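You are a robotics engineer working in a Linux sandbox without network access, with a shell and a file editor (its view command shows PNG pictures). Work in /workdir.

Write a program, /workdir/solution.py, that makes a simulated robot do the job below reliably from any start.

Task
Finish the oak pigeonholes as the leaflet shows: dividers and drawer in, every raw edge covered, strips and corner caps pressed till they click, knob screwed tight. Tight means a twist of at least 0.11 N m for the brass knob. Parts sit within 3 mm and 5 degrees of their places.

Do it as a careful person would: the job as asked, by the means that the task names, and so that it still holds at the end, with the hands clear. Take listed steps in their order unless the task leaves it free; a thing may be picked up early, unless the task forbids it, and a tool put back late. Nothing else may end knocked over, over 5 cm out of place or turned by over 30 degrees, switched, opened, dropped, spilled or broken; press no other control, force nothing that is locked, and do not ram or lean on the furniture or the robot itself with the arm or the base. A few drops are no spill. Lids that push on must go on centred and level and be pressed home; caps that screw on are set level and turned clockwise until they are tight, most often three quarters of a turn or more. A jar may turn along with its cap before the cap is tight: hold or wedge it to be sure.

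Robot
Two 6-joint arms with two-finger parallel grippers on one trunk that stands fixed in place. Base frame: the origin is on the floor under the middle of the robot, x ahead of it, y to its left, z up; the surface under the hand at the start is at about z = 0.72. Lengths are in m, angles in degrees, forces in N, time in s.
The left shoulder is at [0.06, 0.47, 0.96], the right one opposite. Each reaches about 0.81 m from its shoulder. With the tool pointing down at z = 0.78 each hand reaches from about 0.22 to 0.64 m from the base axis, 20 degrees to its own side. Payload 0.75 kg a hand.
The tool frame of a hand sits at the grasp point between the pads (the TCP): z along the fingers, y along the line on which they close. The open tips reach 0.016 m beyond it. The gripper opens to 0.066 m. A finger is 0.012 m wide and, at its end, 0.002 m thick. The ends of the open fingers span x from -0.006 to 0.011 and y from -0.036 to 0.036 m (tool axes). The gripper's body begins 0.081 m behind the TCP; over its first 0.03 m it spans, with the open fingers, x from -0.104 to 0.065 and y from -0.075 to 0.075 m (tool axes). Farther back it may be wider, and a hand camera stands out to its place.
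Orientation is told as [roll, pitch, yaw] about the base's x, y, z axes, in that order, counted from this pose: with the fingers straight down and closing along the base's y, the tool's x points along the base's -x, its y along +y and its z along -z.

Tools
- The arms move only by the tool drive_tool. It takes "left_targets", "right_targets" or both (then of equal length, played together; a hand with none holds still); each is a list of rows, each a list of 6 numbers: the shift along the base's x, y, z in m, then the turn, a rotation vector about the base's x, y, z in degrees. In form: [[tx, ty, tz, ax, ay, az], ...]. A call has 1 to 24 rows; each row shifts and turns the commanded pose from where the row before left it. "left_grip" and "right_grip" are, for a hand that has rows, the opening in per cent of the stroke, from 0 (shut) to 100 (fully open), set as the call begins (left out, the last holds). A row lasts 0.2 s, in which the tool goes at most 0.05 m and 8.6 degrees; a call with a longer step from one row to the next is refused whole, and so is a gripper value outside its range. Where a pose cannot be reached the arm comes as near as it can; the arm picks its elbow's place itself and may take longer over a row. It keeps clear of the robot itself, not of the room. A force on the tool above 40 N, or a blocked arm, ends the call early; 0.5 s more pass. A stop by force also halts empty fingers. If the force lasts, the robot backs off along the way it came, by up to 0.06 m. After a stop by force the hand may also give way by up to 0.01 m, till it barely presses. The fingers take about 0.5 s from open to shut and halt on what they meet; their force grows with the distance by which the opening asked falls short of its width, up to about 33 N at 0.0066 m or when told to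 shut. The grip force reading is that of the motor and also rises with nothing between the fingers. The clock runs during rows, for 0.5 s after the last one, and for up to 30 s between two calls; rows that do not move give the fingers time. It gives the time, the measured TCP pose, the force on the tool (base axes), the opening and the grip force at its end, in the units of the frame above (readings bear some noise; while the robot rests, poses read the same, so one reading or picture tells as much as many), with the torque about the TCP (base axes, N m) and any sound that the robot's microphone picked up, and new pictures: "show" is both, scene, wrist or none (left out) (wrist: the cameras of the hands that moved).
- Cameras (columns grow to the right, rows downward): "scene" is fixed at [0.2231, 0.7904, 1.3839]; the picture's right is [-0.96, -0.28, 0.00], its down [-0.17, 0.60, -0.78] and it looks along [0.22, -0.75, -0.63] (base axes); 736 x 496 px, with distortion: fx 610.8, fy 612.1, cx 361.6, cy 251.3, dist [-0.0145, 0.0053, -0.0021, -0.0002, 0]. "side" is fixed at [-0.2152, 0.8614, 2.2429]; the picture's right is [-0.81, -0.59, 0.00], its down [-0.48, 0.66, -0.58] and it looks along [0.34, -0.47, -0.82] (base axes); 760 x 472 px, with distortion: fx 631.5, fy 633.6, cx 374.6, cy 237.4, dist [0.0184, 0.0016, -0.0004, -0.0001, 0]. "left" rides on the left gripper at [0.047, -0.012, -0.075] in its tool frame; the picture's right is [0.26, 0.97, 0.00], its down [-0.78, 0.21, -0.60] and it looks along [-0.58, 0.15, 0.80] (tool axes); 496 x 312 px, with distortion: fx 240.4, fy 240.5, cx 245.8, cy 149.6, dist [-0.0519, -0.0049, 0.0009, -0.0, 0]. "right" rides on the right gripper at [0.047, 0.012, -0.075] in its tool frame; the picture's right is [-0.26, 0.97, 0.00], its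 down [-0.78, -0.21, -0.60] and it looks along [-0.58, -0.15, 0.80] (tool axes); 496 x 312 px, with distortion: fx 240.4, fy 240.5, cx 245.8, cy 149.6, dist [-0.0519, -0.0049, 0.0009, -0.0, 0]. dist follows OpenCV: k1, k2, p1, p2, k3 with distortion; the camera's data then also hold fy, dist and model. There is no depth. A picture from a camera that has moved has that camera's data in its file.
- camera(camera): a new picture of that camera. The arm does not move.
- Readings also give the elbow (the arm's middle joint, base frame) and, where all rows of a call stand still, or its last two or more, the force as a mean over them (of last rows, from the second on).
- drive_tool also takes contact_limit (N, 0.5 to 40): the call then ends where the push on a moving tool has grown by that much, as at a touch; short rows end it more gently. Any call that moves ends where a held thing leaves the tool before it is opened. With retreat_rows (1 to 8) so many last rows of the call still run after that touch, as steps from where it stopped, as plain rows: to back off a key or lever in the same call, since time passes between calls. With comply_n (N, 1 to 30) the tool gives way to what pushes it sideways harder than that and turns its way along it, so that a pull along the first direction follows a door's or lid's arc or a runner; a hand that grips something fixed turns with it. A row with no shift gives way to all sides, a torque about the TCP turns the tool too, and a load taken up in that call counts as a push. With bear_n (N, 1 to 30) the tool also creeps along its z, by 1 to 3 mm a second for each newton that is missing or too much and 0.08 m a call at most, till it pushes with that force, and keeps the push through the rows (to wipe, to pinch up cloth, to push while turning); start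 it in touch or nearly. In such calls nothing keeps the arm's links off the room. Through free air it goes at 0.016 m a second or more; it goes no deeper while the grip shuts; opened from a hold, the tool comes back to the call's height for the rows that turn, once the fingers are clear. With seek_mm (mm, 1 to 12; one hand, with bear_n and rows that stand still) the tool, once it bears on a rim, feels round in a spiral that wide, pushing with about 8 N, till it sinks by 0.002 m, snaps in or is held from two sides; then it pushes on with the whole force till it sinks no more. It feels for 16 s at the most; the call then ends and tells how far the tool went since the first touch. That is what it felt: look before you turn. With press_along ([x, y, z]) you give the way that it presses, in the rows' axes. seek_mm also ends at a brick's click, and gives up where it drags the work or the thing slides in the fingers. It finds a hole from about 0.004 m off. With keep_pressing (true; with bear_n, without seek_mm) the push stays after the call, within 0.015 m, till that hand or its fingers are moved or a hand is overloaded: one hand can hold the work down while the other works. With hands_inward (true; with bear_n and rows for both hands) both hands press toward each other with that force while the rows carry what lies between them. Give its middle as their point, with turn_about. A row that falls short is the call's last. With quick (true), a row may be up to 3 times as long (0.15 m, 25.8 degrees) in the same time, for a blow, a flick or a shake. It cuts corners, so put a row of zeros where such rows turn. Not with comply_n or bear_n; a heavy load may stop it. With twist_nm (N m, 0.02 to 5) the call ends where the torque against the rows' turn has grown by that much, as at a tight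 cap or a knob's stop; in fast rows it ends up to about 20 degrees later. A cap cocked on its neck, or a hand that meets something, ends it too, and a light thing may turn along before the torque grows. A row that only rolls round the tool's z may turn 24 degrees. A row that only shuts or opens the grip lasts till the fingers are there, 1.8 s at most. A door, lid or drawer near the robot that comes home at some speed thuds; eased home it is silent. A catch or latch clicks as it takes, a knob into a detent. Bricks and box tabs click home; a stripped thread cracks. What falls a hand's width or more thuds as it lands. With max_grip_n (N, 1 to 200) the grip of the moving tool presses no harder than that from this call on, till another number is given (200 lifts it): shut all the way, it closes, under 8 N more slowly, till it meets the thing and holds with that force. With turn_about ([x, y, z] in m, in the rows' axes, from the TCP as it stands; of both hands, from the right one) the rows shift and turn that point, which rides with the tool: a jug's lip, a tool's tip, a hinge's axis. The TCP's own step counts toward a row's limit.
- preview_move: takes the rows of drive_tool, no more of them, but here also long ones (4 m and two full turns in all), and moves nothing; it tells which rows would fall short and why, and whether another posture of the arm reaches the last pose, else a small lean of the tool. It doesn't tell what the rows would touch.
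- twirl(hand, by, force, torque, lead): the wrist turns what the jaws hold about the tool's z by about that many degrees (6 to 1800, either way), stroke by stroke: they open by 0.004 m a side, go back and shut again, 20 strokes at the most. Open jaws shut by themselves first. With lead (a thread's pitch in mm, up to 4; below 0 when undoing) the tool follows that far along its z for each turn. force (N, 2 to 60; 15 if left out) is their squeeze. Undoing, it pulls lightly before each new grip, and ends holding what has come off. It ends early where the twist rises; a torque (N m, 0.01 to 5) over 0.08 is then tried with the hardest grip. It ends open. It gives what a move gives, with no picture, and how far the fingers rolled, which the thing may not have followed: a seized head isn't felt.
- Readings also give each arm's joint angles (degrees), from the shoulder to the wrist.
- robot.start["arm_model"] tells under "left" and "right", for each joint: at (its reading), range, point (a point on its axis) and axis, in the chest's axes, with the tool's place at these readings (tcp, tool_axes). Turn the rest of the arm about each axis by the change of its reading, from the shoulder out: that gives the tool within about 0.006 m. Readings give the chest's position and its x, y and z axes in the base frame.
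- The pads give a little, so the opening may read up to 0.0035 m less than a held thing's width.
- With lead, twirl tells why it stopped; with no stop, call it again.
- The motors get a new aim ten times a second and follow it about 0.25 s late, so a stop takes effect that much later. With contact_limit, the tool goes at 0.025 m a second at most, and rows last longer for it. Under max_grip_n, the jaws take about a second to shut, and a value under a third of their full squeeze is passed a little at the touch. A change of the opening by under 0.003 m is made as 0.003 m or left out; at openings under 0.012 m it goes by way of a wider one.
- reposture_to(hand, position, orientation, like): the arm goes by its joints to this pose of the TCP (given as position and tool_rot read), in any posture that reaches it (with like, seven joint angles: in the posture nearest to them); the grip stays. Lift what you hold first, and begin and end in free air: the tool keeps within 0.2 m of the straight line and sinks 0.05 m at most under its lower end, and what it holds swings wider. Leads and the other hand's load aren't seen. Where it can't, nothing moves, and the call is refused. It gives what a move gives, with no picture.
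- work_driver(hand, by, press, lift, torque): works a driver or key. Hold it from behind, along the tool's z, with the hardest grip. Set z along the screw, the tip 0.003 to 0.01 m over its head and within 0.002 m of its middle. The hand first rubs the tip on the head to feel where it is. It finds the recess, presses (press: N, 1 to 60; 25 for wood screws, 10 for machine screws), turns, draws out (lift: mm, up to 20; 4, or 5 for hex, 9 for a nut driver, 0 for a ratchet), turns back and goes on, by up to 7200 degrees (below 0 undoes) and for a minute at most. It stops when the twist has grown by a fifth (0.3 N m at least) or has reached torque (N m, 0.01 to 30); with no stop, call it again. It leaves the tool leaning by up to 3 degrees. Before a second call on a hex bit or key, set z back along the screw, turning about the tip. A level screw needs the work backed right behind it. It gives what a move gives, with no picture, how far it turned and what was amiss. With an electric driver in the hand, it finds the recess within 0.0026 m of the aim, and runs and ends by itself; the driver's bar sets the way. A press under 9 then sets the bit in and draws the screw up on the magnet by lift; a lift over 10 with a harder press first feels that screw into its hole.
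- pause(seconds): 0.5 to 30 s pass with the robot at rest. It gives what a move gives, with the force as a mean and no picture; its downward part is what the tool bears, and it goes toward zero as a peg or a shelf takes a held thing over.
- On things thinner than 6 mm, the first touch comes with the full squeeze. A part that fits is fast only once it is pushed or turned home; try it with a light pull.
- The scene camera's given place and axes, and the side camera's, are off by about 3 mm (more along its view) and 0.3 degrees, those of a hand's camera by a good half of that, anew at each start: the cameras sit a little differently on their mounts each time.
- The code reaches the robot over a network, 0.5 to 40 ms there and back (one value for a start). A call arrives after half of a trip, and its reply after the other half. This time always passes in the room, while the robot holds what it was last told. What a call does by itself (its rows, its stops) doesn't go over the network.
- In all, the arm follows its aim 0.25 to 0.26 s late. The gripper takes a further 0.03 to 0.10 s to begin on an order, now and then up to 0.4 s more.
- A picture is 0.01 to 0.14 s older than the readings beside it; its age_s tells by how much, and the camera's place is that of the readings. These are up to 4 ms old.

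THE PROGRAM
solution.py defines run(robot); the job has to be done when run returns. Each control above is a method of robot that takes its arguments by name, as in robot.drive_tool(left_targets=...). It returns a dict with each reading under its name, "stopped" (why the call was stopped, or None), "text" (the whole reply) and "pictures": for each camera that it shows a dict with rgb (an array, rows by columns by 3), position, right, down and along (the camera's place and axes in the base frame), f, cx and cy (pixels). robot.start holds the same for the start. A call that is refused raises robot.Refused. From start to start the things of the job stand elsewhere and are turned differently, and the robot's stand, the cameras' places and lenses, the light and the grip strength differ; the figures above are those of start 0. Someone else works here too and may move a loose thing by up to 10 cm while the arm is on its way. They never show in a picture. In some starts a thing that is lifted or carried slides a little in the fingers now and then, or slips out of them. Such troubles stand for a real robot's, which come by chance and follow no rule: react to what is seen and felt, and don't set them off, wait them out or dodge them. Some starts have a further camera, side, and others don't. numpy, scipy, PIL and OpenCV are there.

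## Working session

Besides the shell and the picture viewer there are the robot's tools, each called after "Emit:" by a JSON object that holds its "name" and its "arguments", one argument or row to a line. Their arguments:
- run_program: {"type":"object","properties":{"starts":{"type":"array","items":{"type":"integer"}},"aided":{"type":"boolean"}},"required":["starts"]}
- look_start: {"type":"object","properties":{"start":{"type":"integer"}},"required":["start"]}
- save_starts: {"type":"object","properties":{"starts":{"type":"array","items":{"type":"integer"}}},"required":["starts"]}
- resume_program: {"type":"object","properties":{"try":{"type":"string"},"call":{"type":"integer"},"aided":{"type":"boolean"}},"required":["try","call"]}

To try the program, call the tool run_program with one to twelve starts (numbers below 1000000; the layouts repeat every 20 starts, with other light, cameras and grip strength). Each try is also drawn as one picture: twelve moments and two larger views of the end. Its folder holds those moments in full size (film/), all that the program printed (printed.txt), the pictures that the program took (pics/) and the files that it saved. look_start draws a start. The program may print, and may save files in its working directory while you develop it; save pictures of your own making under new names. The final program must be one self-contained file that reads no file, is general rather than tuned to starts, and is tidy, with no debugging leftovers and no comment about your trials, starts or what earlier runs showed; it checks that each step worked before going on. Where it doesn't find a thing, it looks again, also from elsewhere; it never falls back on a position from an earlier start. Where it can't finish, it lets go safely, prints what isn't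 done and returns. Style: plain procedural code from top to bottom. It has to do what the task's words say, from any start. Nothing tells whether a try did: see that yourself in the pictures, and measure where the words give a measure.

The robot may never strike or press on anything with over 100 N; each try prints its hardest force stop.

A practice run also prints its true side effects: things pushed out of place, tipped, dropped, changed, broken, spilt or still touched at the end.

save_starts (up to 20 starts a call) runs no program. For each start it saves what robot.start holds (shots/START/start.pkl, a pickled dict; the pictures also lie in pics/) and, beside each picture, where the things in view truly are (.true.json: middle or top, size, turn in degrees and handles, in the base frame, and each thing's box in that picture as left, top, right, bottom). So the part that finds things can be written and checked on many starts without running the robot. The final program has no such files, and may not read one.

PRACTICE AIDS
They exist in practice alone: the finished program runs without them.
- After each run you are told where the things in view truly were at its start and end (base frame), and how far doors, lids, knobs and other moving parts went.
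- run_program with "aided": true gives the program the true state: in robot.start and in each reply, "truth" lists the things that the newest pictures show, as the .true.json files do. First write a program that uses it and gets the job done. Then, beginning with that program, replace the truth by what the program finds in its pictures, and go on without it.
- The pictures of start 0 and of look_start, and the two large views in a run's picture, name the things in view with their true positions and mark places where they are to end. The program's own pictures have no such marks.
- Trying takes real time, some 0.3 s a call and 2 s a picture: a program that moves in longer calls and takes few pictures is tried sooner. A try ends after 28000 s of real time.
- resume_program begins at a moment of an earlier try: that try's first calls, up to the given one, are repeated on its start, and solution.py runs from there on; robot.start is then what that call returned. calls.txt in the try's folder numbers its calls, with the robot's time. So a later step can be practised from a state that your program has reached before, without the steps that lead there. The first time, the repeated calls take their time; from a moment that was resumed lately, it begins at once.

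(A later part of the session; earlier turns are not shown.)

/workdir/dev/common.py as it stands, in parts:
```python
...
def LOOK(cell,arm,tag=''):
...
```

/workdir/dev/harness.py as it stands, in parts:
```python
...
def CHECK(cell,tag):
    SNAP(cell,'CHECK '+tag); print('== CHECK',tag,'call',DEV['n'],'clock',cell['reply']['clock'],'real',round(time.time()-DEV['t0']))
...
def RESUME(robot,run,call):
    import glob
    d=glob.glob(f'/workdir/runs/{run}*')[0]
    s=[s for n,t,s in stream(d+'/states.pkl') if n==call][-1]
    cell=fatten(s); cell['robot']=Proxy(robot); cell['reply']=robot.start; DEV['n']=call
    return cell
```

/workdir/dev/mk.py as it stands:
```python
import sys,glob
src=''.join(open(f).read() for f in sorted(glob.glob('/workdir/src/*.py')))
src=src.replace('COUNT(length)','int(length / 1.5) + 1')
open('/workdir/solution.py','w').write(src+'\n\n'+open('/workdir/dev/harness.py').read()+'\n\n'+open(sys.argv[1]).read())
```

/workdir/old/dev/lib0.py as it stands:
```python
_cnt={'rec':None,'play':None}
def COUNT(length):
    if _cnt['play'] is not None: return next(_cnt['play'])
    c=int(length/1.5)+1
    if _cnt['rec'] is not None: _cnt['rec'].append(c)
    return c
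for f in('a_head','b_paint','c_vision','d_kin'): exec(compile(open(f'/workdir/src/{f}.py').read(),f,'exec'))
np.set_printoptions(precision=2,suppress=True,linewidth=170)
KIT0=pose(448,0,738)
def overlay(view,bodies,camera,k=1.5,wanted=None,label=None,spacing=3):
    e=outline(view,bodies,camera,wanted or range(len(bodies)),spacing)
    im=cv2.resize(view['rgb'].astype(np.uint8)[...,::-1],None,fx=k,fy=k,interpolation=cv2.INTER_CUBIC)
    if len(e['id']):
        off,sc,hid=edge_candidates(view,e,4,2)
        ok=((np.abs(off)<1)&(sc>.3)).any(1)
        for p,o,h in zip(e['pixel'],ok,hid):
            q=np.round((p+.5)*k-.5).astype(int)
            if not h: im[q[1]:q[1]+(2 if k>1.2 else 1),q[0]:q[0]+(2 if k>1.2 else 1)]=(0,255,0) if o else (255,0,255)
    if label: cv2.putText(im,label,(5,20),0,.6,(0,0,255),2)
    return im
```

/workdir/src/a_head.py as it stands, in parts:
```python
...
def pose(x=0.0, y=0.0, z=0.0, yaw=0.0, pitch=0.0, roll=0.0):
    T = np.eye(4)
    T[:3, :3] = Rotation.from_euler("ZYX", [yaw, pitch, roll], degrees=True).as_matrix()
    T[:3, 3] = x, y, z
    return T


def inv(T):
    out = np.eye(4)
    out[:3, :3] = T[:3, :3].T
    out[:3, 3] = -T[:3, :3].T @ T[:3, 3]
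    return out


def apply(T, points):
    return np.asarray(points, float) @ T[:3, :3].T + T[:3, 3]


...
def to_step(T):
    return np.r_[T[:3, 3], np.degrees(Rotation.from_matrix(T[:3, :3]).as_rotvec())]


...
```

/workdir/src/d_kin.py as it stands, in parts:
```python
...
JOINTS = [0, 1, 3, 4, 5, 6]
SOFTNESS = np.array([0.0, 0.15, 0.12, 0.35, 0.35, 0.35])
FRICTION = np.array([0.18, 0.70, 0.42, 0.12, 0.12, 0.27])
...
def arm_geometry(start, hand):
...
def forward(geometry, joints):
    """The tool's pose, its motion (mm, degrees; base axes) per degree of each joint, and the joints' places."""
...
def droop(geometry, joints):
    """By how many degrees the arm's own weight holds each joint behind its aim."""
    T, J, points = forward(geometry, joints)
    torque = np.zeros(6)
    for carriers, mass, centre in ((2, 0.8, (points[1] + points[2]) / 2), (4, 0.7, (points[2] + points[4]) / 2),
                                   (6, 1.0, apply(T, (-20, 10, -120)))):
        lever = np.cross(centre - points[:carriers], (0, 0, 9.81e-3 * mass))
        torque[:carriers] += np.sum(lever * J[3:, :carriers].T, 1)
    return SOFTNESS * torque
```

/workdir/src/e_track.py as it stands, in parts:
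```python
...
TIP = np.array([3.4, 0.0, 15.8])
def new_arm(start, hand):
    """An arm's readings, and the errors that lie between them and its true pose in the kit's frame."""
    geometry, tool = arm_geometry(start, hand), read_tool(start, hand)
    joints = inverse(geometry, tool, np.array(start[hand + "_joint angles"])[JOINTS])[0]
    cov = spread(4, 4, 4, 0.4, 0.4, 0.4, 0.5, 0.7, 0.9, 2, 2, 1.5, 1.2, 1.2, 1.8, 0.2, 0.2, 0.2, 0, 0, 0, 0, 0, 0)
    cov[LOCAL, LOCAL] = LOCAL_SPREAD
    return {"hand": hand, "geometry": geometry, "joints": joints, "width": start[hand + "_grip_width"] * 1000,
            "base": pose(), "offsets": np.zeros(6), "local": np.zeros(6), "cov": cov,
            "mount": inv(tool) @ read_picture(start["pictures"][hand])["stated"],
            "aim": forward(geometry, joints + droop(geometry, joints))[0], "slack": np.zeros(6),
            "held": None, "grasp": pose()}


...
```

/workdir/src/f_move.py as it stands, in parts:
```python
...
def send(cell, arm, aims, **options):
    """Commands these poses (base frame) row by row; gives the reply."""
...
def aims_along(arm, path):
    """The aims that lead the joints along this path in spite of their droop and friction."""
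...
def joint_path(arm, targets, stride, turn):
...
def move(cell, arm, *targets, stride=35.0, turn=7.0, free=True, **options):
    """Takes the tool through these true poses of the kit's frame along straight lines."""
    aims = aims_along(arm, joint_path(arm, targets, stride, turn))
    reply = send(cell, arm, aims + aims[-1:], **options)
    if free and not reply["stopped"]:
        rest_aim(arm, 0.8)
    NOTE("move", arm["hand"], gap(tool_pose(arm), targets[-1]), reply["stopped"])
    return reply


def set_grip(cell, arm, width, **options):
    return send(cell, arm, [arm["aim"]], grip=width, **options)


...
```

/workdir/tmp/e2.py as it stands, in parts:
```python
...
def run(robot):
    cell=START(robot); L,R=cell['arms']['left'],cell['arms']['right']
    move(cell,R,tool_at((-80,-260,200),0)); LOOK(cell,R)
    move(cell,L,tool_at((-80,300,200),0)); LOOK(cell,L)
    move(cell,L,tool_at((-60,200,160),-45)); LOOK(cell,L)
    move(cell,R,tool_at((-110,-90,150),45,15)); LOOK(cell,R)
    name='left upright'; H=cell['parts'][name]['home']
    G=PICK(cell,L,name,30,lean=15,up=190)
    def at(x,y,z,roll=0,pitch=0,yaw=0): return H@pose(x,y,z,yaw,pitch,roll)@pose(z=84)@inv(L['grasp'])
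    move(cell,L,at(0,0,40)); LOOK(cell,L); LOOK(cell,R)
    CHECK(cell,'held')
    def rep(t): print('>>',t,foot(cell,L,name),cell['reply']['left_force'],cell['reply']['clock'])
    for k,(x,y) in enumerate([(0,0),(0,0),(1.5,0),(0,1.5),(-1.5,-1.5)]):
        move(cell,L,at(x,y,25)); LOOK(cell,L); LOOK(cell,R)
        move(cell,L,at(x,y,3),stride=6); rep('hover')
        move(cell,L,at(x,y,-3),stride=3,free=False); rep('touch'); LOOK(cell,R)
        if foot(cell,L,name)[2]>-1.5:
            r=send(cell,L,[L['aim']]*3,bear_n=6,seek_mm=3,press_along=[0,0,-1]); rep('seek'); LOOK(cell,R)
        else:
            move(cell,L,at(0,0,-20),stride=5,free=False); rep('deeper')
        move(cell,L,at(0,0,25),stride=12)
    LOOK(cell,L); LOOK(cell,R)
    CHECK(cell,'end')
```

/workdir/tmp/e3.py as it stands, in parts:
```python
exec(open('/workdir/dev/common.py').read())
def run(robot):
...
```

View /workdir/start0/pics/000_scene.png

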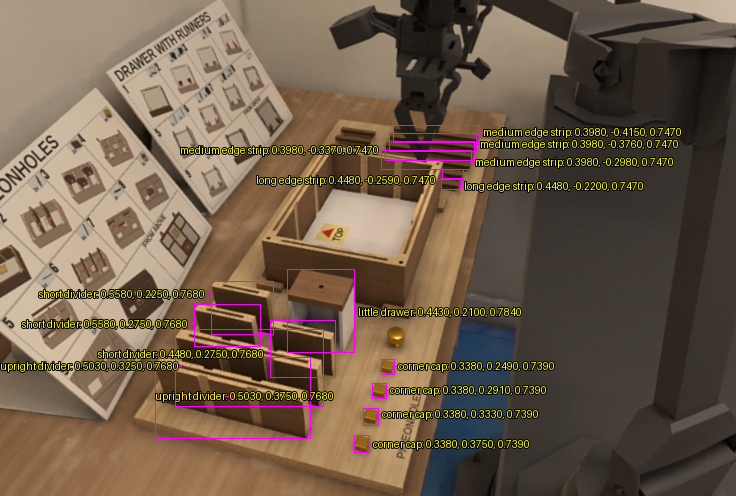

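```bash
cd /workdir; cat runs/010_start3/printed.txt | cut -c1-230 | head -150; ls runs/010_start3 pics start0 start0/pics
```

```text
   1 move right [-1.3  0.6 -1.4 -0.2 -0.1  0.2] None
   2 hand right [-0.33  3.34  0.22  1.91 -1.12  1.14] 0.83 526
   3 move left [ 0.7  0.  -1.8  0.2  0.3  0.2] None
   4 hand left [-1.52  0.54 -1.48  0.5  -0.26 -1.48] 0.97 675
   5 move left [-0.14  0.4  -0.53 -0.14 -0.2  -0.2 ] None
   6 hand left [-0.19 -0.12 -0.62  0.01 -0.17 -0.15] 0.91 935
   7 move left [ 0.65 -0.31  1.54 -0.02 -0.22 -0.  ] None
   8 move left [ 0.18  0.32  3.22  0.1  -0.14  0.04] None
[0, 0, 0] [0. 0. 0. 0. 0. 0.] lag [-0.15  0.66  0.49  0.03 -0.21 -0.2 ] tau [-0.2   3.74  2.59 -0.03  0.32  0.  ] [0.97, -1.91, 7.39] [ 0.18  0.32  0.23  0.1  -0.04  0.04]
   10 hand left [-0.35 -0.11 -0.22  0.04 -0.11 -0.09] 0.91 517
[0, 0, -4] [0. 0. 0. 0. 0. 0.] lag [-0.17  1.    0.52  0.13 -0.11 -0.26] tau [-0.03  3.57  1.99  0.01  0.03  0.02] [-0.01, -0.03, 7.29] [ 0.06 -0.16  0.31 -0.04 -0.15  0.05]
[0, 0, -8] [0. 0. 0. 0. 0. 0.] lag [-0.11  1.22  0.79 -0.04 -0.3  -0.12] tau [ 0.12  4.03  1.86  0.05 -0.24 -0.04] [-0.76, 1.24, 8.53] [ 0.06 -0.16  0.31 -0.03  0.05  0.05]
[0, 0, -12] [0. 0. 0. 0. 0. 0.] lag [-0.07  1.55  0.85 -0.11 -0.2  -0.15] tau [-0.1   6.55  3.95  0.07  0.16 -0.04] [0.67, -1.33, 13.39] [ 0.17 -0.16  0.32 -0.13  0.05  0.15]
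[0, 0, -16] [0. 0. 0. 0. 0. 0.] lag [-0.07  1.85  0.95 -0.1  -0.19 -0.15] tau [ 0.05  6.79  3.59  0.12 -0.16 -0.  ] [-0.25, 0.48, 14.21] [ 0.17 -0.06  0.32 -0.13  0.05  0.15]
[0, 0, -20] [0. 0. 0. 0. 0. 0.] lag [-0.02  2.09  1.17 -0.18 -0.29 -0.06] tau [ 0.06  7.91  3.71  0.03 -0.48 -0.05] [-1.52, 1.99, 16.82] [ 0.27 -0.06  0.32 -0.13  0.15  0.15]
[0, 0, -24] [0. 0. 0. 0. 0. 0.] lag [-0.06  2.42  1.23 -0.09 -0.2  -0.14] tau [ 0.02  9.    4.64  0.05 -0.22 -0.04] [-0.86, 1.05, 18.75] [ 0.27 -0.05  0.32 -0.13  0.05  0.15]
   17 hand left [ 0.02 -0.14 -0.13  0.01 -0.08  0.05] 0.91 507
[0, 0, -24] [0.8 0.  0.  0.  0.  0. ] lag [ 0.69  2.32  1.4   0.05 -0.44 -0.15] tau [ 0.77  8.85  4.17  0.16 -0.46 -0.12] [-0.71, 3.09, 18.64] [ 0.1  -0.19  0.32  0.05  0.04 -0.04]
[0, 0, -24] [-0.8 -0.  -0.  -0.  -0.  -0. ] lag [-0.89  2.47  1.16 -0.   -0.12 -0.11] tau [-0.51  9.5   5.42 -0.03  0.12  0.07] [-0.32, -1.08, 19.42] [ 0.11 -0.18  0.43 -0.15 -0.05 -0.03]
[0, 0, -24] [0.  0.  0.  1.5 0.  0. ] lag [ 0.38  2.5   1.1   0.31 -0.03  0.19] tau [ 0.77  9.35  5.32  0.44 -0.03  0.03] [1.87, 0.3, 19.46] [ 0.37  0.01  0.38 -0.84  0.75  0.66]
[0, 0, -24] [-0.  -0.  -0.  -1.5 -0.  -0. ] lag [-0.33  2.46  1.17 -0.87 -0.17  0.07] tau [-0.57  9.36  4.68 -0.42 -0.36 -0.04] [-2.17, 0.72, 19.7] [-0.01 -0.06  0.41  0.25 -0.47 -0.73]
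[0, 0, -24] [0.  0.  0.  0.  1.5 0. ] lag [-0.04  2.41  1.31 -0.04  1.01  0.06] tau [ 0.2   8.18  5.62  0.08  1.01 -0.03] [2.51, -2.63, 15.36] [ 0.01  0.44  0.63  0.06  0.14 -0.14]
[0, 0, -24] [-0.  -0.  -0.  -0.  -1.5 -0. ] lag [-0.02  2.3   1.5  -0.11 -2.    0.11] tau [ 0.04 10.45  3.83  0.01 -1.67  0.05] [-4.0, 5.4, 23.77] [ 0.52 -0.26  0.64 -0.04  0.14 -0.14]
[0, 0, -24] [0.  0.  0.  0.  0.  1.5] lag [-0.02  2.39  1.37 -0.1  -0.33  0.61] tau [ 0.    9.87  5.58  0.14 -0.05  0.06] [0.58, -0.54, 20.53] [ 0.53 -0.25  0.74 -0.13  0.06  0.87]
[0, 0, -24] [-0.  -0.  -0.  -0.  -0.  -1.5] lag [-0.07  2.4   1.35 -0.01 -0.36 -0.58] tau [ 0.03  9.78  4.88 -0.09 -0.41 -0.18] [-1.43, 1.33, 20.62] [ 0.32 -0.14  0.74 -0.04  0.02 -1.03]
[0, 0, -24] [0. 0. 0. 0. 0. 0.] lag [-0.07  2.39  1.37 -0.02 -0.38  0.32] tau [-0.16  9.37  4.54  0.08 -0.47  0.11] [-1.58, 1.87, 19.82] [ 0.33 -0.14  0.74 -0.03  0.03 -0.43]
[0, 0, -16] [0. 0. 0. 0. 0. 0.] lag [-0.04  1.76  1.21 -0.11 -0.48  0.39] tau [ 0.13  7.79  4.03  0.18 -0.26  0.07] [-0.21, 0.94, 16.4] [ 0.33 -0.24  0.74 -0.03  0.13 -0.43]
[0, 0, -8] [0. 0. 0. 0. 0. 0.] lag [-0.09  1.21  0.9  -0.04 -0.39 -0.09] tau [-0.02  6.07  3.35 -0.01 -0.07 -0.05] [-0.02, -0.22, 12.65] [ 0.23 -0.34  0.74 -0.03  0.04 -0.03]
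[0, 0, 0] [0. 0. 0. 0. 0. 0.] lag [-0.06  0.6   0.69 -0.14 -0.47 -0.03] tau [ 0.07  2.93  1.23  0.1  -0.26  0.01] [-0.82, 1.32, 6.28] [ 0.13 -0.34  0.75 -0.02  0.14 -0.03]
   30 move left [-0.06  0.55 -1.51  0.37  0.17  0.2 ] None
  * 31 drive_tool ["stopped in row 2 (left hand): the force on the tool changed by as much as was asked; the commanded pose now lies on the row's line, as far along as the tool got"]
stop at [ 3.7  -4.05  1.02 -1.31 -1.25  0.19]
after still [ 3.7  -4.05  1.02 -1.31 -1.25  0.19] [0.56, -0.34, 0.54]
after 50 up [-1.2   1.5  39.6   1.01  0.79  0.12] model [ 1.37 -1.46  2.11 -0.27 -0.28  0.1 ]
   34 move left [ 1.32 -1.49  9.85 -0.9  -0.53 -0.23] None
   35 move right [-2.64  0.5  -2.29 -0.05  0.65 -0.1 ] None
   36 hand right [-0.11  2.36 -0.71  0.27  0.03  0.09] 0.96 1295
   37 move right [ 2.04 -0.11  0.49 -0.08  0.01 -0.17] None
   38 move right [ 1.22 -0.39  2.78 -0.1  -0.22 -0.22] None
[0, 0, 0] [0. 0. 0. 0. 0. 0.] lag [ 0.11  0.71  0.42  0.04 -0.14  0.21] tau [-0.08  3.44  1.43 -0.03 -0.36  0.07] [-1.16, -1.39, 7.95] [ 1.12 -0.41 -0.13 -0.2  -0.33 -0.13]
   40 hand right [ 0.11  0.16 -0.23  0.03  0.04  0.02] 0.93 754
[0, 0, -4] [0. 0. 0. 0. 0. 0.] lag [ 0.1   0.98  0.56  0.05 -0.15  0.21] tau [ 0.07  5.17  3.08 -0.03  0.05  0.03] [0.6, 0.39, 11.29] [ 1.11 -0.13  0.13 -0.15 -0.32 -0.12]
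[0, 0, -8] [0. 0. 0. 0. 0. 0.] lag [ 0.08  1.28  0.64  0.15 -0.05  0.13] tau [ 0.11  6.31  3.6   0.02 -0.02  0.04] [0.4, -0.03, 13.85] [ 1.22 -0.14  0.12 -0.15 -0.42 -0.13]
[0, 0, -12] [0. 0. 0. 0. 0. 0.] lag [0.1  1.61 0.67 0.08 0.07 0.19] tau [ 0.07  6.18  3.51 -0.05 -0.01  0.02] [0.23, -0.02, 13.53] [ 1.12 -0.14  0.11 -0.05 -0.42 -0.12]
[0, 0, -16] [0. 0. 0. 0. 0. 0.] lag [0.1  1.88 0.8  0.09 0.09 0.19] tau [ 0.24  7.42  3.57  0.14 -0.38  0.1 ] [-0.91, -2.27, 16.59] [ 1.12 -0.14  0.01 -0.05 -0.42 -0.12]
[0, 0, -20] [0. 0. 0. 0. 0. 0.] lag [0.1  2.16 0.92 0.1  0.1  0.19] tau [ 0.15  8.4   4.36  0.01 -0.21  0.04] [-0.62, -1.42, 18.51] [ 1.12 -0.14  0.01 -0.05 -0.42 -0.12]
[0, 0, -24] [0. 0. 0. 0. 0. 0.] lag [0.11 2.43 1.07 0.1  0.1  0.2 ] tau [ 0.13  9.72  5.62 -0.03  0.04 -0.  ] [0.56, 0.23, 21.21] [ 1.21 -0.14  0.   -0.05 -0.42 -0.12]
   47 hand right [ 0.02 -0.13 -0.26 -0.08 -0.03 -0.06] 0.94 761
[0, 0, -24] [0.8 0.  0.  0.  0.  0. ] lag [ 0.79  2.45  1.02  0.37  0.17 -0.05] tau [ 0.89  9.85  5.35  0.3  -0.17  0.08] [1.16, -1.89, 21.72] [ 0.96 -0.06  0.17 -0.23 -0.68 -0.1 ]
[0, 0, -24] [-0.8 -0.  -0.  -0.  -0.  -0. ] lag [-0.67  2.38  1.15  0.1  -0.09 -0.07] tau [-0.46  9.09  4.61 -0.24 -0.38  0.02] [-1.89, -0.81, 20.33] [ 1.04 -0.43  0.19 -0.24 -0.38 -0.39]
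[0, 0, -24] [0.  0.  0.  1.5 0.  0. ] lag [ 0.3   2.34  1.21  1.1  -0.07 -0.05] tau [ 0.58  9.68  5.55  0.47 -0.06  0.1 ] [1.47, -0.48, 21.29] [ 1.14 -0.09  0.1   0.05 -0.07 -0.78]
[0, 0, -24] [-0.  -0.  -0.  -1.5 -0.  -0. ] lag [-0.26  2.34  1.24 -0.5  -0.12 -0.13] tau [-0.51  8.81  4.08 -0.45 -0.58 -0.13] [-3.15, -1.69, 19.89] [ 0.98  0.09  0.23 -0.71 -1.    0.38]
[0, 0, -24] [0.  0.  0.  0.  1.5 0. ] lag [ 0.01  2.34  1.25  0.33  1.27 -0.01] tau [ 0.33  8.57  6.56  0.08  1.33 -0.07] [4.14, 4.11, 16.79] [ 0.85 -0.25  0.26 -0.43 -0.49 -0.1 ]
[0, 0, -24] [-0.  -0.  -0.  -0.  -1.5 -0. ] lag [ 0.05  2.4   1.11  0.2  -1.36 -0.01] tau [ 0.3  10.88  4.3   0.17 -1.49  0.1 ] [-3.24, -5.27, 25.86] [ 1.16  0.25  0.14 -0.13 -0.58 -0.2 ]
[0, 0, -24] [0.  0.  0.  0.  0.  1.5] lag [0.03 2.42 1.08 0.25 0.11 0.05] tau [ 0.07 10.19  5.39  0.02 -0.28  0.1 ] [-0.5, -1.18, 22.61] [ 0.96  0.04  0.13 -0.18 -0.58 -1.6 ]
[0, 0, -24] [-0.  -0.  -0.  -0.  -0.  -1.5] lag [ 0.08  2.36  1.19  0.14  0.01 -0.15] tau [ 0.39  8.8   4.62 -0.03 -0.19 -0.14] [-0.44, -1.4, 19.32] [ 1.16  0.15  0.12 -0.18 -0.48  1.1 ]
[0, 0, -24] [0. 0. 0. 0. 0. 0.] lag [ 0.07  2.35  1.22  0.17 -0.03  0.53] tau [ 0.12 10.    5.66  0.02 -0.    0.06] [0.35, -0.2, 21.8] [ 1.16  0.15  0.12 -0.21 -0.48  0.31]
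[0, 0, -16] [0. 0. 0. 0. 0. 0.] lag [ 0.06  1.79  0.96  0.16 -0.05  0.21] tau [ 0.31  7.64  4.11  0.14 -0.19  0.05] [0.21, -0.97, 16.93] [ 1.06  0.15  0.11 -0.22 -0.48  0.01]
[0, 0, -8] [0. 0. 0. 0. 0. 0.] lag [0.08 1.28 0.66 0.08 0.02 0.17] tau [ 0.4   5.45  2.92  0.14 -0.12 -0.  ] [0.31, -0.98, 12.01] [ 1.06  0.25  0.21 -0.12 -0.48 -0.09]
[0, 0, 0] [0. 0. 0. 0. 0. 0.] lag [ 0.04  0.69  0.46  0.13 -0.09  0.2 ] tau [ 0.04  3.56  1.91 -0.01 -0.08  0.04] [-0.09, -0.37, 7.86] [ 0.96  0.25  0.21 -0.22 -0.49  0.01]
   60 move right [-0.95  0.36 -1.16  0.02 -0.14  0.31] None
  * 61 drive_tool ["stopped in row 2 (right hand): the force on the tool changed by as much as was asked; the commanded pose now lies on the row's line, as far along as the tool got"]
stop at [ 2.54  3.6   0.71  1.51 -1.36  0.23]
after still [ 2.23  3.31  0.72  1.41 -1.26  0.23] [-1.47, -1.7, -0.19]
after 50 up [-2.   -1.4  39.6  -0.93  0.77 -0.15] model [ 0.76  1.9   1.29  0.38 -0.31 -0.13]
   64 move right [ 2.64  2.66  8.59  0.97 -0.6   0.12] None
   65 move right [-0.98 -0.45  2.06  0.07 -0.2  -0.02] None
   66 hand right [-0.28  0.51 -0.78  0.03 -0.01 -0.05] 0.88 277
   67 move right [ 0.62  1.29  1.06  0.17 -0.12  0.27] None
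   68 move right [ 1.25  0.83  5.51  0.31 -0.4  -0.02] None
[0, 0, 0] [0. 0. 0. 0. 0. 0.] lag [-0.12  0.72  0.36 -0.15 -0.03 -0.13] tau [-0.18  3.64  1.89 -0.05  0.14 -0.01] [-0.73, -0.13, 6.45] [ 1.25  0.94  2.51  0.51 -0.34 -0.05]
   70 hand right [ 0.26 -0.39 -0.24 -0.12 -0.13 -0.02] 0.86 246
[0, 0, -4] [0. 0. 0. 0. 0. 0.] lag [-0.1   1.13  0.39 -0.21  0.26 -0.08] tau [-0.21  5.43  3.14 -0.19  0.5  -0.08] [-0.01, 0.56, 9.24] [ 1.06  0.74  2.34  0.61 -0.51 -0.12]
[0, 0, -8] [0. 0. 0. 0. 0. 0.] lag [-0.04  1.51  0.56 -0.46  0.31  0.04] tau [-0.19  5.29  2.51 -0.1   0.19 -0.02] [-2.42, -1.3, 9.15] [ 0.96  0.66  2.45  0.74 -0.38 -0.15]
[0, 0, -12] [0. 0. 0. 0. 0. 0.] lag [-0.07  1.87  0.73 -0.32  0.45 -0.08] tau [-0.13  6.31  3.18 -0.23  0.3  -0.09] [-1.92, -1.0, 10.94] [ 1.06  0.65  2.34  0.68 -0.44 -0.18]
[0, 0, -16] [0. 0. 0. 0. 0. 0.] lag [-0.06  2.21  0.93 -0.34  0.55 -0.08] tau [ 0.03  7.96  4.19 -0.12  0.5  -0.04] [-1.42, -1.01, 13.69] [ 1.17  0.65  2.24  0.68 -0.44 -0.18]
[0, 0, -20] [0. 0. 0. 0. 0. 0.] lag [-0.06  2.55  1.13 -0.35  0.65 -0.07] tau [-0.24 10.24  5.68 -0.2   0.89 -0.02] [-1.11, -0.27, 17.29] [ 1.27  0.65  2.14  0.68 -0.44 -0.18]
[0, 0, -24] [0. 0. 0. 0. 0. 0.] lag [-0.06  2.93  1.27 -0.36  0.76 -0.07] tau [ 0.05 10.54  5.52 -0.23  0.8  -0.08] [-2.49, -1.79, 17.78] [ 1.17  0.65  2.14  0.68 -0.44 -0.18]
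   77 hand right [ 0.2   0.22 -0.31  0.05  0.03 -0.04] 0.86 247
[0, 0, -24] [0.8 0.  0.  0.  0.  0. ] lag [ 0.68  2.71  1.74 -0.15  0.24 -0.17] tau [ 0.73 10.36  4.99 -0.02  0.4  -0.05] [-3.23, -3.78, 17.93] [ 1.01  0.94  2.35  0.36 -0.29 -0.06]
[0, 0, -24] [-0.8 -0.  -0.  -0.  -0.  -0. ] lag [-0.79  2.82  1.5  -0.57  0.51  0.04] tau [-0.79 12.27  6.89 -0.34  1.09  0.04] [-1.34, 0.52, 20.71] [ 1.12  0.66  2.35  0.7  -0.23 -0.15]
[0, 0, -24] [0.  0.  0.  1.5 0.  0. ] lag [ 0.28  2.76  1.59 -0.12  0.37 -0.05] tau [ 0.51 10.58  5.67  0.04  0.81  0.  ] [-1.24, -1.85, 17.96] [ 1.22  0.65  2.4   1.48  0.44 -0.85]
[0, 0, -24] [-0.  -0.  -0.  -1.5 -0.  -0. ] lag [-0.31  2.8   1.58 -0.91  0.47 -0.08] tau [-0.78 12.39  6.74 -0.52  0.96 -0.12] [-2.29, 0.02, 21.06] [ 1.07  0.98  2.36 -0.14 -0.84  0.45]
[0, 0, -24] [0.  0.  0.  0.  1.5 0. ] lag [-0.12  2.63  2.   -0.09  1.38  0.07] tau [-0.22  9.95  6.42 -0.14  1.8   0.04] [1.7, 1.66, 15.47] [ 1.05  0.85  2.52  0.17 -0.22  0.22]
[0, 0, -24] [-0.  -0.  -0.  -0.  -1.5 -0. ] lag [-0.06  2.78  1.48 -0.15 -0.45 -0.04] tau [-0.13 12.72  5.99 -0.09  0.18  0.01] [-4.84, -3.22, 22.62] [ 2.7   1.23  2.44  0.68 -0.84 -0.05]
[0, 0, -24] [0.  0.  0.  0.  0.  1.5] lag [-0.06  2.58  1.99 -0.14  0.4   0.16] tau [-0.26 10.34  5.39 -0.1   0.76  0.08] [-2.71, -1.55, 17.4] [ 2.7   1.25  2.57  0.8  -0.23 -1.22]
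[0, 0, -24] [-0.  -0.  -0.  -0.  -0.  -1.5] lag [-0.01  2.67  1.76 -0.4   0.67 -0.31] tau [-0.03 11.59  7.4  -0.26  1.8  -0.09] [2.45, 1.98, 18.66] [ 2.62  1.35  2.55  0.45 -0.84  1.  ]
[0, 0, -24] [0. 0. 0. 0. 0. 0.] lag [-0.01  2.72  1.65 -0.34  0.82  0.5 ] tau [ 0.01 11.93  7.71 -0.08  1.94  0.11] [3.07, 1.97, 19.09] [ 2.73  1.25  2.53  0.63 -0.77  0.36]
[0, 0, -16] [0. 0. 0. 0. 0. 0.] lag [-0.02  1.95  1.44 -0.31  0.42  0.31] tau [-0.33  8.26  5.21 -0.18  1.26  0.06] [1.3, 1.44, 13.28] [ 2.63  1.25  2.64  0.61 -0.63  0.2 ]
[0, 0, -8] [0. 0. 0. 0. 0. 0.] lag [-0.06  1.36  0.78 -0.22  0.6   0.22] tau [-0.05  6.54  4.65 -0.02  1.38  0.07] [3.25, 2.32, 10.14] [ 2.54  1.34  2.71  0.69 -0.84  0.16]
[0, 0, 0] [0. 0. 0. 0. 0. 0.] lag [-0.08  0.61  0.58 -0.02  0.1  -0.11] tau [-0.18  2.14  1.22 -0.03  0.22  0.03] [-0.28, 0.13, 3.55] [ 2.34  1.04  2.91  0.53 -0.7  -0.04]
   90 move right [-0.36 -0.19 -3.56  0.01  0.2  -0.12] None
stop at [ 5.31  2.49  2.62  1.32 -1.73 -0.76]
after still [ 5.42  2.58  2.61  1.4  -1.8  -0.76] [-0.76, -0.84, 6.23]
after 50 up [-5.3  -2.5  24.5  -1.43  1.98  0.49] model [-1.46  0.37 -7.05 -0.2   0.32  0.45]
   94 move right [ 1.38  2.16 11.01 -0.02 -1.33  0.01] None
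pics:

runs/010_start3:
calls.txt
film
film.png
pics
printed.txt
replies.pkl
solution.py
states.pkl
stiff.pkl

start0:
pics

start0/pics:
000_left.json
000_left.png
000_right.json
000_right.png
000_scene.json
000_scene.png
000_side.json
000_side.png
```

```bash
cd /workdir; cat > tmp/f.py <<'E'
import sys; sys.path.insert(0,'/workdir/dev')
from lib0 import *
out=pickle.load(open('runs/010_start3/stiff.pkl','rb'))
st=pickle.load(open('shots/3/start.pkl','rb'))
n=len(out)//3
for s in range(3):
    o=out[s*n:(s+1)*n]; G=arm_geometry(st,o[0][0])
    lag=np.array([qa-q-droop(G,q) for h,qa,q,t,F in o]); tau=-np.array([t for h,qa,q,t,F in o])
    res=[]
    for j in range(6):
        k,b=np.polyfit(lag[:,j],tau[:,j],1); res.append((1/k,b,np.std(tau[:,j]-k*lag[:,j]-b)))
    print(np.array(res).T, o[0][2])
E
python3 tmp/f.py; python3 - <<'E'
import pickle
st=pickle.load(open('/workdir/shots/3/start.pkl','rb'))
print(st.keys()); print(st['text'][:3000]); print(st['arm_model']['left'])
E
```

```text
[[ 1.02  0.28  0.31  1.79  1.12  5.24]
 [ 0.1   0.85  0.43  0.09  0.08 -0.01]
 [ 0.15  0.67  0.81  0.1   0.18  0.05]] [52.69 34.04 82.38 -1.3  64.32 52.12]
[[ 0.97  0.29  0.24  1.77  0.97  5.63]
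 [ 0.1   1.21  0.36 -0.06 -0.15  0.01]
 [ 0.16  0.54  0.62  0.1   0.18  0.06]] [51.38 29.48 90.63 -2.09 58.52 50.7 ]
[[ 0.85  0.25  0.34  1.82  0.84  3.61]
 [-0.06  0.17  1.37  0.01  0.31 -0.01]
 [ 0.15  0.86  0.97  0.07  0.36  0.04]] [ 35.15  44.57  64.94   3.21  48.92 -13.27]
dict_keys(['stopped', 'text', 'clock', 'left_position', 'left_tool_rot', 'left_force', 'left_ft_torque', 'left_grip_width', 'left_grasp_force', 'left_joint angles', 'left_elbow', 'right_position', 'right_tool_rot', 'right_force', 'right_ft_torque', 'right_grip_width', 'right_grasp_force', 'right_joint angles', 'right_elbow', 'chest position', 'chest axes', 'pictures', 'arm_model'])
clock: 0.0
left_position: [0.3529, 0.225, 1.0499]
left_tool_rot: [0.8, 0.9, -0.1]
left_force: [0.1, -0.5, 0.5]
left_ft_torque: [0.02, 0.01, 0.03]
left_grip_width: 0.0659
left_grasp_force: 0.1
left_joint angles: [39.9, 5.1, 0.0, 85.6, 0.0, 90.5, 39.8]
left_elbow: [0.1259, 0.415, 1.2541]
right_position: [0.3906, -0.1449, 0.9761]
right_tool_rot: [-0.9, 0.9, 0.3]
right_force: [0.8, 0.4, 0.5]
right_ft_torque: [-0.03, 0.04, -0.04]
right_grip_width: 0.0659
right_grasp_force: 0.1
right_joint angles: [44.6, 22.7, 0.0, 74.6, 0.0, 84.0, 44.2]
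right_elbow: [0.1821, -0.3499, 1.2143]
chest position: [0.0, -0.0, 0.9601]
chest axes: [[1.0, -0.0004, 0.0], [0.0004, 1.0, 0.0], [0.0, 0.0, 1.0]]
{'at': [39.91, 5.1, 0.0, 85.65, 0.02, 90.46, 39.79], 'range': [[-175.0, 175.0], [-104.0, 70.0], [0.0, 0.0], [2.0, 178.0], [-175.0, 175.0], [-105.0, 126.0], [-175.0, 175.0]], 'point': [[0.06, 0.47, -0.048], [0.06, 0.47, 0.0], [0.06, 0.47, 0.0], [0.1259, 0.4148, 0.2935], [0.2793, 0.2865, 0.2909], [0.356, 0.2224, 0.2896], [0.3543, 0.2238, 0.1849]], 'axis': [[0.0, 0.0, -1.0], [0.6416, 0.767, 0.0], [0.0, 0.0, 0.0], [0.6416, 0.767, 0.0], [-0.767, 0.6416, 0.013], [0.6416, 0.767, -0.0004], [0.0164, -0.0132, 0.9998]], 'slides': [False, False, False, False, False, False, False], 'tcp': [0.3528, 0.225, 0.0899], 'tool_axes': [[-0.9999, 0.0013, 0.0157], [0.0015, 0.9999, 0.0132], [-0.0157, 0.0132, -0.9998]]}
```

```bash
cd /workdir; head -30 runs/009_start3/calls.txt | cut -c1-150; grep -n "CHECK\|>>\|in hand\|grip\|grasp" runs/009_start3/printed.txt | cut -c1-200 | head -40; cat tmp/reach.py
```

```text
1 1.7 s drive_tool
2 2.4 s drive_tool
3 4.3 s drive_tool
4 5.0 s drive_tool
5 7.4 s drive_tool
6 8.1 s drive_tool
7 10.8 s drive_tool
8 11.6 s drive_tool
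9 14.1 s drive_tool
10 15.4 s drive_tool
11 16.2 s drive_tool
12 17.4 s drive_tool
13 19.2 s drive_tool
14 19.9 s drive_tool
15 21.0 s drive_tool
16 21.8 s drive_tool
17 23.5 s drive_tool
18 24.2 s drive_tool
19 26.0 s drive_tool
20 26.7 s drive_tool
21 29.6 s drive_tool
22 30.3 s drive_tool
23 31.4 s drive_tool
24 32.6 s drive_tool
25 33.4 s drive_tool
26 34.5 s drive_tool
27 36.1 s drive_tool
28 37.3 s drive_tool
29 38.0 s drive_tool
30 56.9 s drive_tool
15:grip 15.2 28.6 [ 0.13  0.58 -0.96  0.12 -0.14  0.14]
16:grasp [  -4.52   -0.55  -14.13    0.18 -164.86   -0.2 ]
18:   in hand [-0.46  0.31  0.54  0.63 -0.32 -0.04] 0.81 203 [0.18 0.12 0.19 0.2  0.14 0.09]
21:   in hand [-0.06  0.01  0.1  -0.11 -0.24  0.03] 0.74 186 [0.22 0.2  0.22 0.35 0.17 0.12]
24:   in hand [-0.12 -0.02  0.09  0.04 -0.1   0.04] 0.58 147 [0.29 0.26 0.29 0.46 0.22 0.14]
27:   in hand [ 0.17  0.03 -0.11 -0.11  0.18  0.01] 0.76 192 [0.21 0.34 0.22 0.58 0.19 0.18]
29:== CHECK held call 23 clock 31.4 real 29
32:   in hand [ 0.03 -0.04  0.01  0.07  0.04 -0.03] 0.76 192 [0.21 0.33 0.22 0.57 0.18 0.18]
35:>> hover [-0.8   0.5   2.9  -0.1   0.3  -0.14] [6.8, -9.6, -2.2] 36.1
37:>> touch [ 1.2   1.    0.49 -0.2  -0.19  0.35] [0.1, 0.5, 0.0] 37.3
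40:>> seek [  3.2    0.59 -19.55  -1.25  -1.2    0.26] [-3.8, 3.5, 4.0] 56.9
45:   in hand [ 0.02 -0.05  0.79 -0.67 -5.45 -0.35] 0.73 196 [0.15 0.16 0.24 0.28 0.15 0.09]
48:>> hover [ 6.96  6.89 10.17  0.26 -0.59  0.97] [-9.7, 12.2, -11.2] 63.8
50:>> touch [ 8.4   7.    3.27  0.06 -0.69  0.97] [-0.1, 1.3, -0.8] 65.7
53:>> seek [11.97  4.6  -2.72 -2.3  -2.    0.63] [3.7, -1.6, 5.8] 85.3
58:   in hand [-1.03  0.04 -0.08 -0.42 -6.89 -0.73] 0.78 218 [0.13 0.17 0.22 0.32 0.17 0.08]
61:>> hover [-0.53 -7.68 19.79 -1.48 -1.51 -0.96] [-7.3, 7.9, -2.9] 93.8
63:>> touch [ 1.96 -5.76  5.46 -1.24 -0.61  0.26] [-2.5, 2.0, 0.4] 96.1
66:>> seek [  5.12  -0.18 -19.99  -0.83  -0.52   0.88] [-7.0, 9.4, -2.9] 103.5
import sys; sys.path.insert(0,'/workdir/dev')
from lib0 import *
st=pickle.load(open('shots/3/start.pkl','rb'))
parts=kit_parts()
def wrist(h,T):
    G=arm_geometry(st,h); T0,_,pts=forward(G,G['at'])
    S=np.array([60,470*(1 if h=='left' else -1),960.])
    return np.linalg.norm(apply(KIT0@T,[0,0,-200])-S)
G=arm_geometry(st,'left')
for e in(16.5,25,30,35,40,45,50):
    T=forward(G,np.array([0,30,e,0,60,0]))[0]; print(e,round(wrist('left',inv(KIT0)@T),1),end='; ')
print()
for n,p in parts.items():
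    depth={'divider':30,'cap':8,'strip':6,'drawer':20,'knob':10}[p['kind']]
    rise={'divider':84+15,'cap':25,'strip':25,'drawer':105,'knob':25}[p['kind']]
    for h in('left','right'):
        out=[]
        for what,P,r in(('nest',p['nest'],100),('home',p['home'],rise)):
            best=[]
            for yaw in((0,180,90,-90) if p['kind'] in('cap','knob') and what=='home' else (0,180) if what=='home' else (0,)):
                ds=[max(wrist(h,shifted(P@tool_at((0,0,-depth),yaw,l),[0,0,z,0,0,0])) for z in(0,r)) for l in(0,10,20,30,40)]
                best.append((min(ds),yaw,ds))
            _,yaw,ds=min(best); out.append(f"{what} yaw{yaw:4d} "+' '.join(f'{d:4.0f}' for d in ds))
            if what=='home': ok=min(ds)<615
        if ok: print(f'{n:22s}{h:6s}',' | '.join(out))
```

```bash
cd /workdir; python3 - <<'E'
import re
s=open('src/d_kin.py').read()
s=s.replace("SOFTNESS = np.array([0.0, 0.15, 0.12, 0.35, 0.35, 0.35])","SOFTNESS = np.array([1.0, 0.28, 0.27, 1.8, 1.05, 5.3])\nSAG = np.array([0.0, 0.15, 0.12, 0.35, 0.35, 0.35])")
s=s.replace("return SOFTNESS * torque","return SAG * torque")
open('src/d_kin.py','w').write(s)
s=open('src/e_track.py').read()
s=s.replace('"held": None, "grasp": pose()}','"force": np.zeros(3), "held": None, "grasp": pose()}')
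open('src/e_track.py','w').write(s)
s=open('src/f_move.py').read()
s=s.replace('''def set_grip(''','''def bear(cell, arm, target, force, point=TIP, rows=3, stride=6.0, turn=2.5, **options):
    """Goes toward a pose while a point of the tool's frame pushes with this force (N, in the kit's axes)."""
    geometry, force = arm["geometry"], arm["base"][:3, :3].T @ force
    path = joint_path(arm, [target], stride, turn)
    path += path[-1:] * (rows - len(path))
    aims, last = [], arm["joints"]
    for joints, push in zip(path, np.linspace(arm["force"], force, len(path) + 1)[1:]):
        T, J, _ = forward(geometry, joints)
        load = SOFTNESS * (np.degrees(push @ J[:3]) + np.cross(T[:3, :3] @ point, push) @ J[3:]) / 1000
        effort = np.where(np.abs(joints - last) > 0.2, joints - last, load + joints - arm["joints"])
        arm["slack"] = np.where(np.abs(effort) > 0.04, np.sign(effort), arm["slack"])
        aims.append(forward(geometry, joints + droop(geometry, joints) + FRICTION * arm["slack"] + load)[0])
        last = joints
    arm["force"] = force
    return send(cell, arm, aims + aims[-1:], **options)


def set_grip(''')
s=s.replace('''    aims = aims_along(arm, joint_path(arm, targets, stride, turn))
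''','''    aims = aims_along(arm, joint_path(arm, targets, stride, turn))
    arm["force"] = np.zeros(3)
''')
open('src/f_move.py','w').write(s)
E
cat > tmp/e4.py <<'E'
exec(open('/workdir/dev/common.py').read())
def foot(cell,A,name):
    return to_step(inv(cell['parts'][name]['home']@pose(z=0))@cell['bodies'][name][1]@pose(z=-84))
def run(robot):
    cell=RESUME(robot,'009',23); L,R=cell['arms']['left'],cell['arms']['right']
    for a in(L,R): a['force']=np.zeros(3)
    name='left upright'; H=cell['parts'][name]['home']
    def rep(t): print('>>',t,foot(cell,L,name),cell['reply']['clock'])
    rng=np.random.default_rng(1)
    for k in range(8):
        ex,ey=rng.uniform(-.8,.8,2) if k else (0,0)
        sx,sy=[(1,1),(1,-1),(-1,1),(-1,-1)][k%4]
        corner=np.array([sx*96.4,sy*8,0])
        def at(x,y,z,roll=0,pitch=0): return H@pose(x+ex,y+ey,z)@pose(*corner)@pose(0,0,0,0,sx*pitch,-sy*roll)@pose(*-corner)@pose(z=84)@inv(L['grasp'])
        pt=apply(L['grasp'],(0,0,-84))
        print('--- trial',k,sx,sy,ex,ey)
        bx,by=-sx*.7,-sy*1.5
        move(cell,L,at(bx,by,18,6,.7)); LOOK(cell,L); LOOK(cell,R)
        move(cell,L,at(bx,by,3,6,.7),stride=5); rep('hover')
        bear(cell,L,at(bx,by,-1,6,.7),(0,0,-2),pt); rep('touch')
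        bear(cell,L,at(bx,0,-2,6,.7),(0,sy*1.5,-3),pt); rep('side')
        bear(cell,L,at(0,0,-2,6,.3),(sx*1.5,sy*1.5,-3),pt); rep('end')
        bear(cell,L,at(0,0,-4,0,0),(sx*.5,sy*.5,-3),pt); rep('level')
        LOOK(cell,R)
        move(cell,L,at(0,0,18),stride=5)
    CHECK(cell,'end')
E
python3 dev/mk.py tmp/e4.py
```

```text
(no output)
```

Emit:
{"name": "resume_program", "arguments": {
  "try": "009_start3",
  "call": 23
}}

```text
start 3: the program ran to its end; ended at 140 s after 80 calls; force stops 0; side effects: ph upright0 is still touched; picture: runs/011_start3/film.png
truly, at the start (base frame, m): upright divider middle [0.503, 0.375, 0.768], turned -90.0 degrees; upright divider middle [0.503, 0.325, 0.768], turned -90.0 degrees; short divider middle [0.558, 0.275, 0.768], turned 0.0 degrees; short divider middle [0.448, 0.275, 0.768], turned 0.0 degrees; short divider middle [0.558, 0.225, 0.768], turned 0.0 degrees; little drawer middle [0.443, 0.21, 0.784], turned 0.0 degrees; corner cap middle [0.338, 0.375, 0.739], turned -90.0 degrees; corner cap middle [0.338, 0.333, 0.739], turned -90.0 degrees; corner cap middle [0.338, 0.291, 0.739], turned -90.0 degrees; corner cap middle [0.338, 0.249, 0.739], turned -90.0 degrees; long edge strip middle [0.448, -0.22, 0.747], turned 0.0 degrees; medium edge strip middle [0.398, -0.298, 0.747], turned -90.0 degrees; medium edge strip middle [0.398, -0.376, 0.747], turned -90.0 degrees; long edge strip middle [0.448, -0.259, 0.747], turned 0.0 degrees; medium edge strip middle [0.398, -0.337, 0.747], turned -90.0 degrees; medium edge strip middle [0.398, -0.415, 0.747], turned -90.0 degrees
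truly, at the end (base frame, m): upright divider middle [0.463, 0.045, 0.887], turned -89.0 degrees; upright divider middle [0.503, 0.325, 0.768], turned -90.0 degrees; short divider middle [0.558, 0.275, 0.768], turned 0.0 degrees; short divider middle [0.448, 0.275, 0.768], turned 0.0 degrees; short divider middle [0.558, 0.225, 0.768], turned 0.0 degrees; little drawer middle [0.443, 0.21, 0.784], turned 0.0 degrees; corner cap middle [0.338, 0.375, 0.739], turned -90.0 degrees; corner cap middle [0.338, 0.333, 0.739], turned -90.0 degrees; corner cap middle [0.338, 0.291, 0.739], turned -90.0 degrees; corner cap middle [0.338, 0.249, 0.739], turned -90.0 degrees; long edge strip middle [0.448, -0.22, 0.747], turned 0.0 degrees; medium edge strip middle [0.398, -0.298, 0.747], turned -90.0 degrees; medium edge strip middle [0.398, -0.376, 0.747], turned -90.0 degrees; long edge strip middle [0.448, -0.259, 0.747], turned 0.0 degrees; medium edge strip middle [0.398, -0.337, 0.747], turned -90.0 degrees; medium edge strip middle [0.398, -0.415, 0.747], turned -90.0 degrees
26  0.2 ] None
>> hover [-0.2   0.54  6.69  5.78  0.97  0.15] 104.6
>> touch [-0.62  3.86 -4.66  6.66  0.61  0.34] 106.0
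  * 79 drive_tool ['left hand out of reach, approached as far as the arm can: row 2 (row 2: the arm would meet the other arm; short by 0.004 m and 1.0 degrees)']
>> side [-0.75  3.15 -5.08  6.49  0.73  0.34] 106.9
>> end [ 1.7   2.91 -8.57  6.46  0.3   0.08] 108.2
>> level [ -1.05   3.52 -14.65   0.8    0.25   0.46] 109.6
   82 hand right [-0.55 -0.13  0.12 -0.06  0.04  0.05] 0.93 676
   83 move left [ 1.39  6.35 -4.55  1.23 -0.06  0.32] None
--- trial 6 -1 1 0.40562097387969054 0.06102930115084515
   84 move left [ 1.8   2.31 -2.38  0.19 -0.09  0.56] None
   85 hand left [-1.28 -0.18  0.06 -0.02  0.15 -0.01] 0.95 674
   in hand [-0.08  0.11  0.15  0.17 -1.07  0.01] 0.68 160 [0.21 0.1  0.2  0.14 0.15 0.11]
   86 hand right [-0.72 -0.17  0.04 -0.01  0.07 -0.01] 0.93 689
   87 move left [-0.57 -0.39  3.27 -0.33 -0.27 -0.25] None
>> hover [ 0.82 -2.2   8.34 -6.33 -0.96 -0.3 ] 118.1
>> touch [-0.49  0.04 -1.92 -5.98 -0.28  0.4 ] 119.5
>> side [ 0.26  3.38 -4.51 -5.62 -0.08  0.48] 120.8
>> end [-0.15  5.3  -6.18 -5.55  0.6   1.03] 122.2
>> level [-0.16  5.01 -9.46  0.53  0.88  0.53] 123.5
   92 hand right [-0.36  0.04 -0.06 -0.01  0.05 -0.  ] 0.93 660
   93 move left [ 1.92  1.23 -2.95  0.23  0.39  0.15] None
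--- trial 7 -1 -1 -0.27242925360145254 0.46148592548544687
   94 move left [-0.71  0.53  4.56 -0.49 -0.1   0.05] None
   95 hand left [-0.43  0.01  0.03 -0.04  0.   -0.03] 0.96 661
   in hand [ 0.03 -0.04  0.01  0.1   0.55 -0.13] 0.72 164 [0.22 0.11 0.2  0.17 0.15 0.11]
   96 hand right [-0.08 -0.05  0.05  0.    0.   -0.01] 0.91 688
   97 move left [ 1.06  1.02  2.37 -0.59 -0.2   0.28] None
>> hover [ 1.68  2.25  7.32  5.42 -0.89  0.33] 131.9
>> touch [-0.5   2.74 -3.05  6.35 -0.37  0.03] 133.2
  * 99 drive_tool ['left hand out of reach, approached as far as the arm can: row 2 (row 2: the arm would meet the other arm; short by 0.003 m and 0.0 degrees)']
>> side [-0.63  3.08 -4.35  6.54 -0.28  0.11] 134.2
  * 100 drive_tool ['left hand out of reach, approached as far as the arm can: row 3 (row 3: the arm would meet the other arm; short by 0.003 m and 0.0 degrees)']
>> end [-0.63  2.99 -4.45  6.54 -0.28  0.11] 135.3
>> level [ -0.58   3.43 -10.29   0.79   0.09   0.23] 136.7
   102 hand right [-0.18 -0.02 -0.09 -0.06  0.04  0.02] 0.93 664
   103 move left [11.41 11.94 -0.91  1.65 -0.74  0.62] None
== CHECK end call 103 clock 139.7 real 226
```

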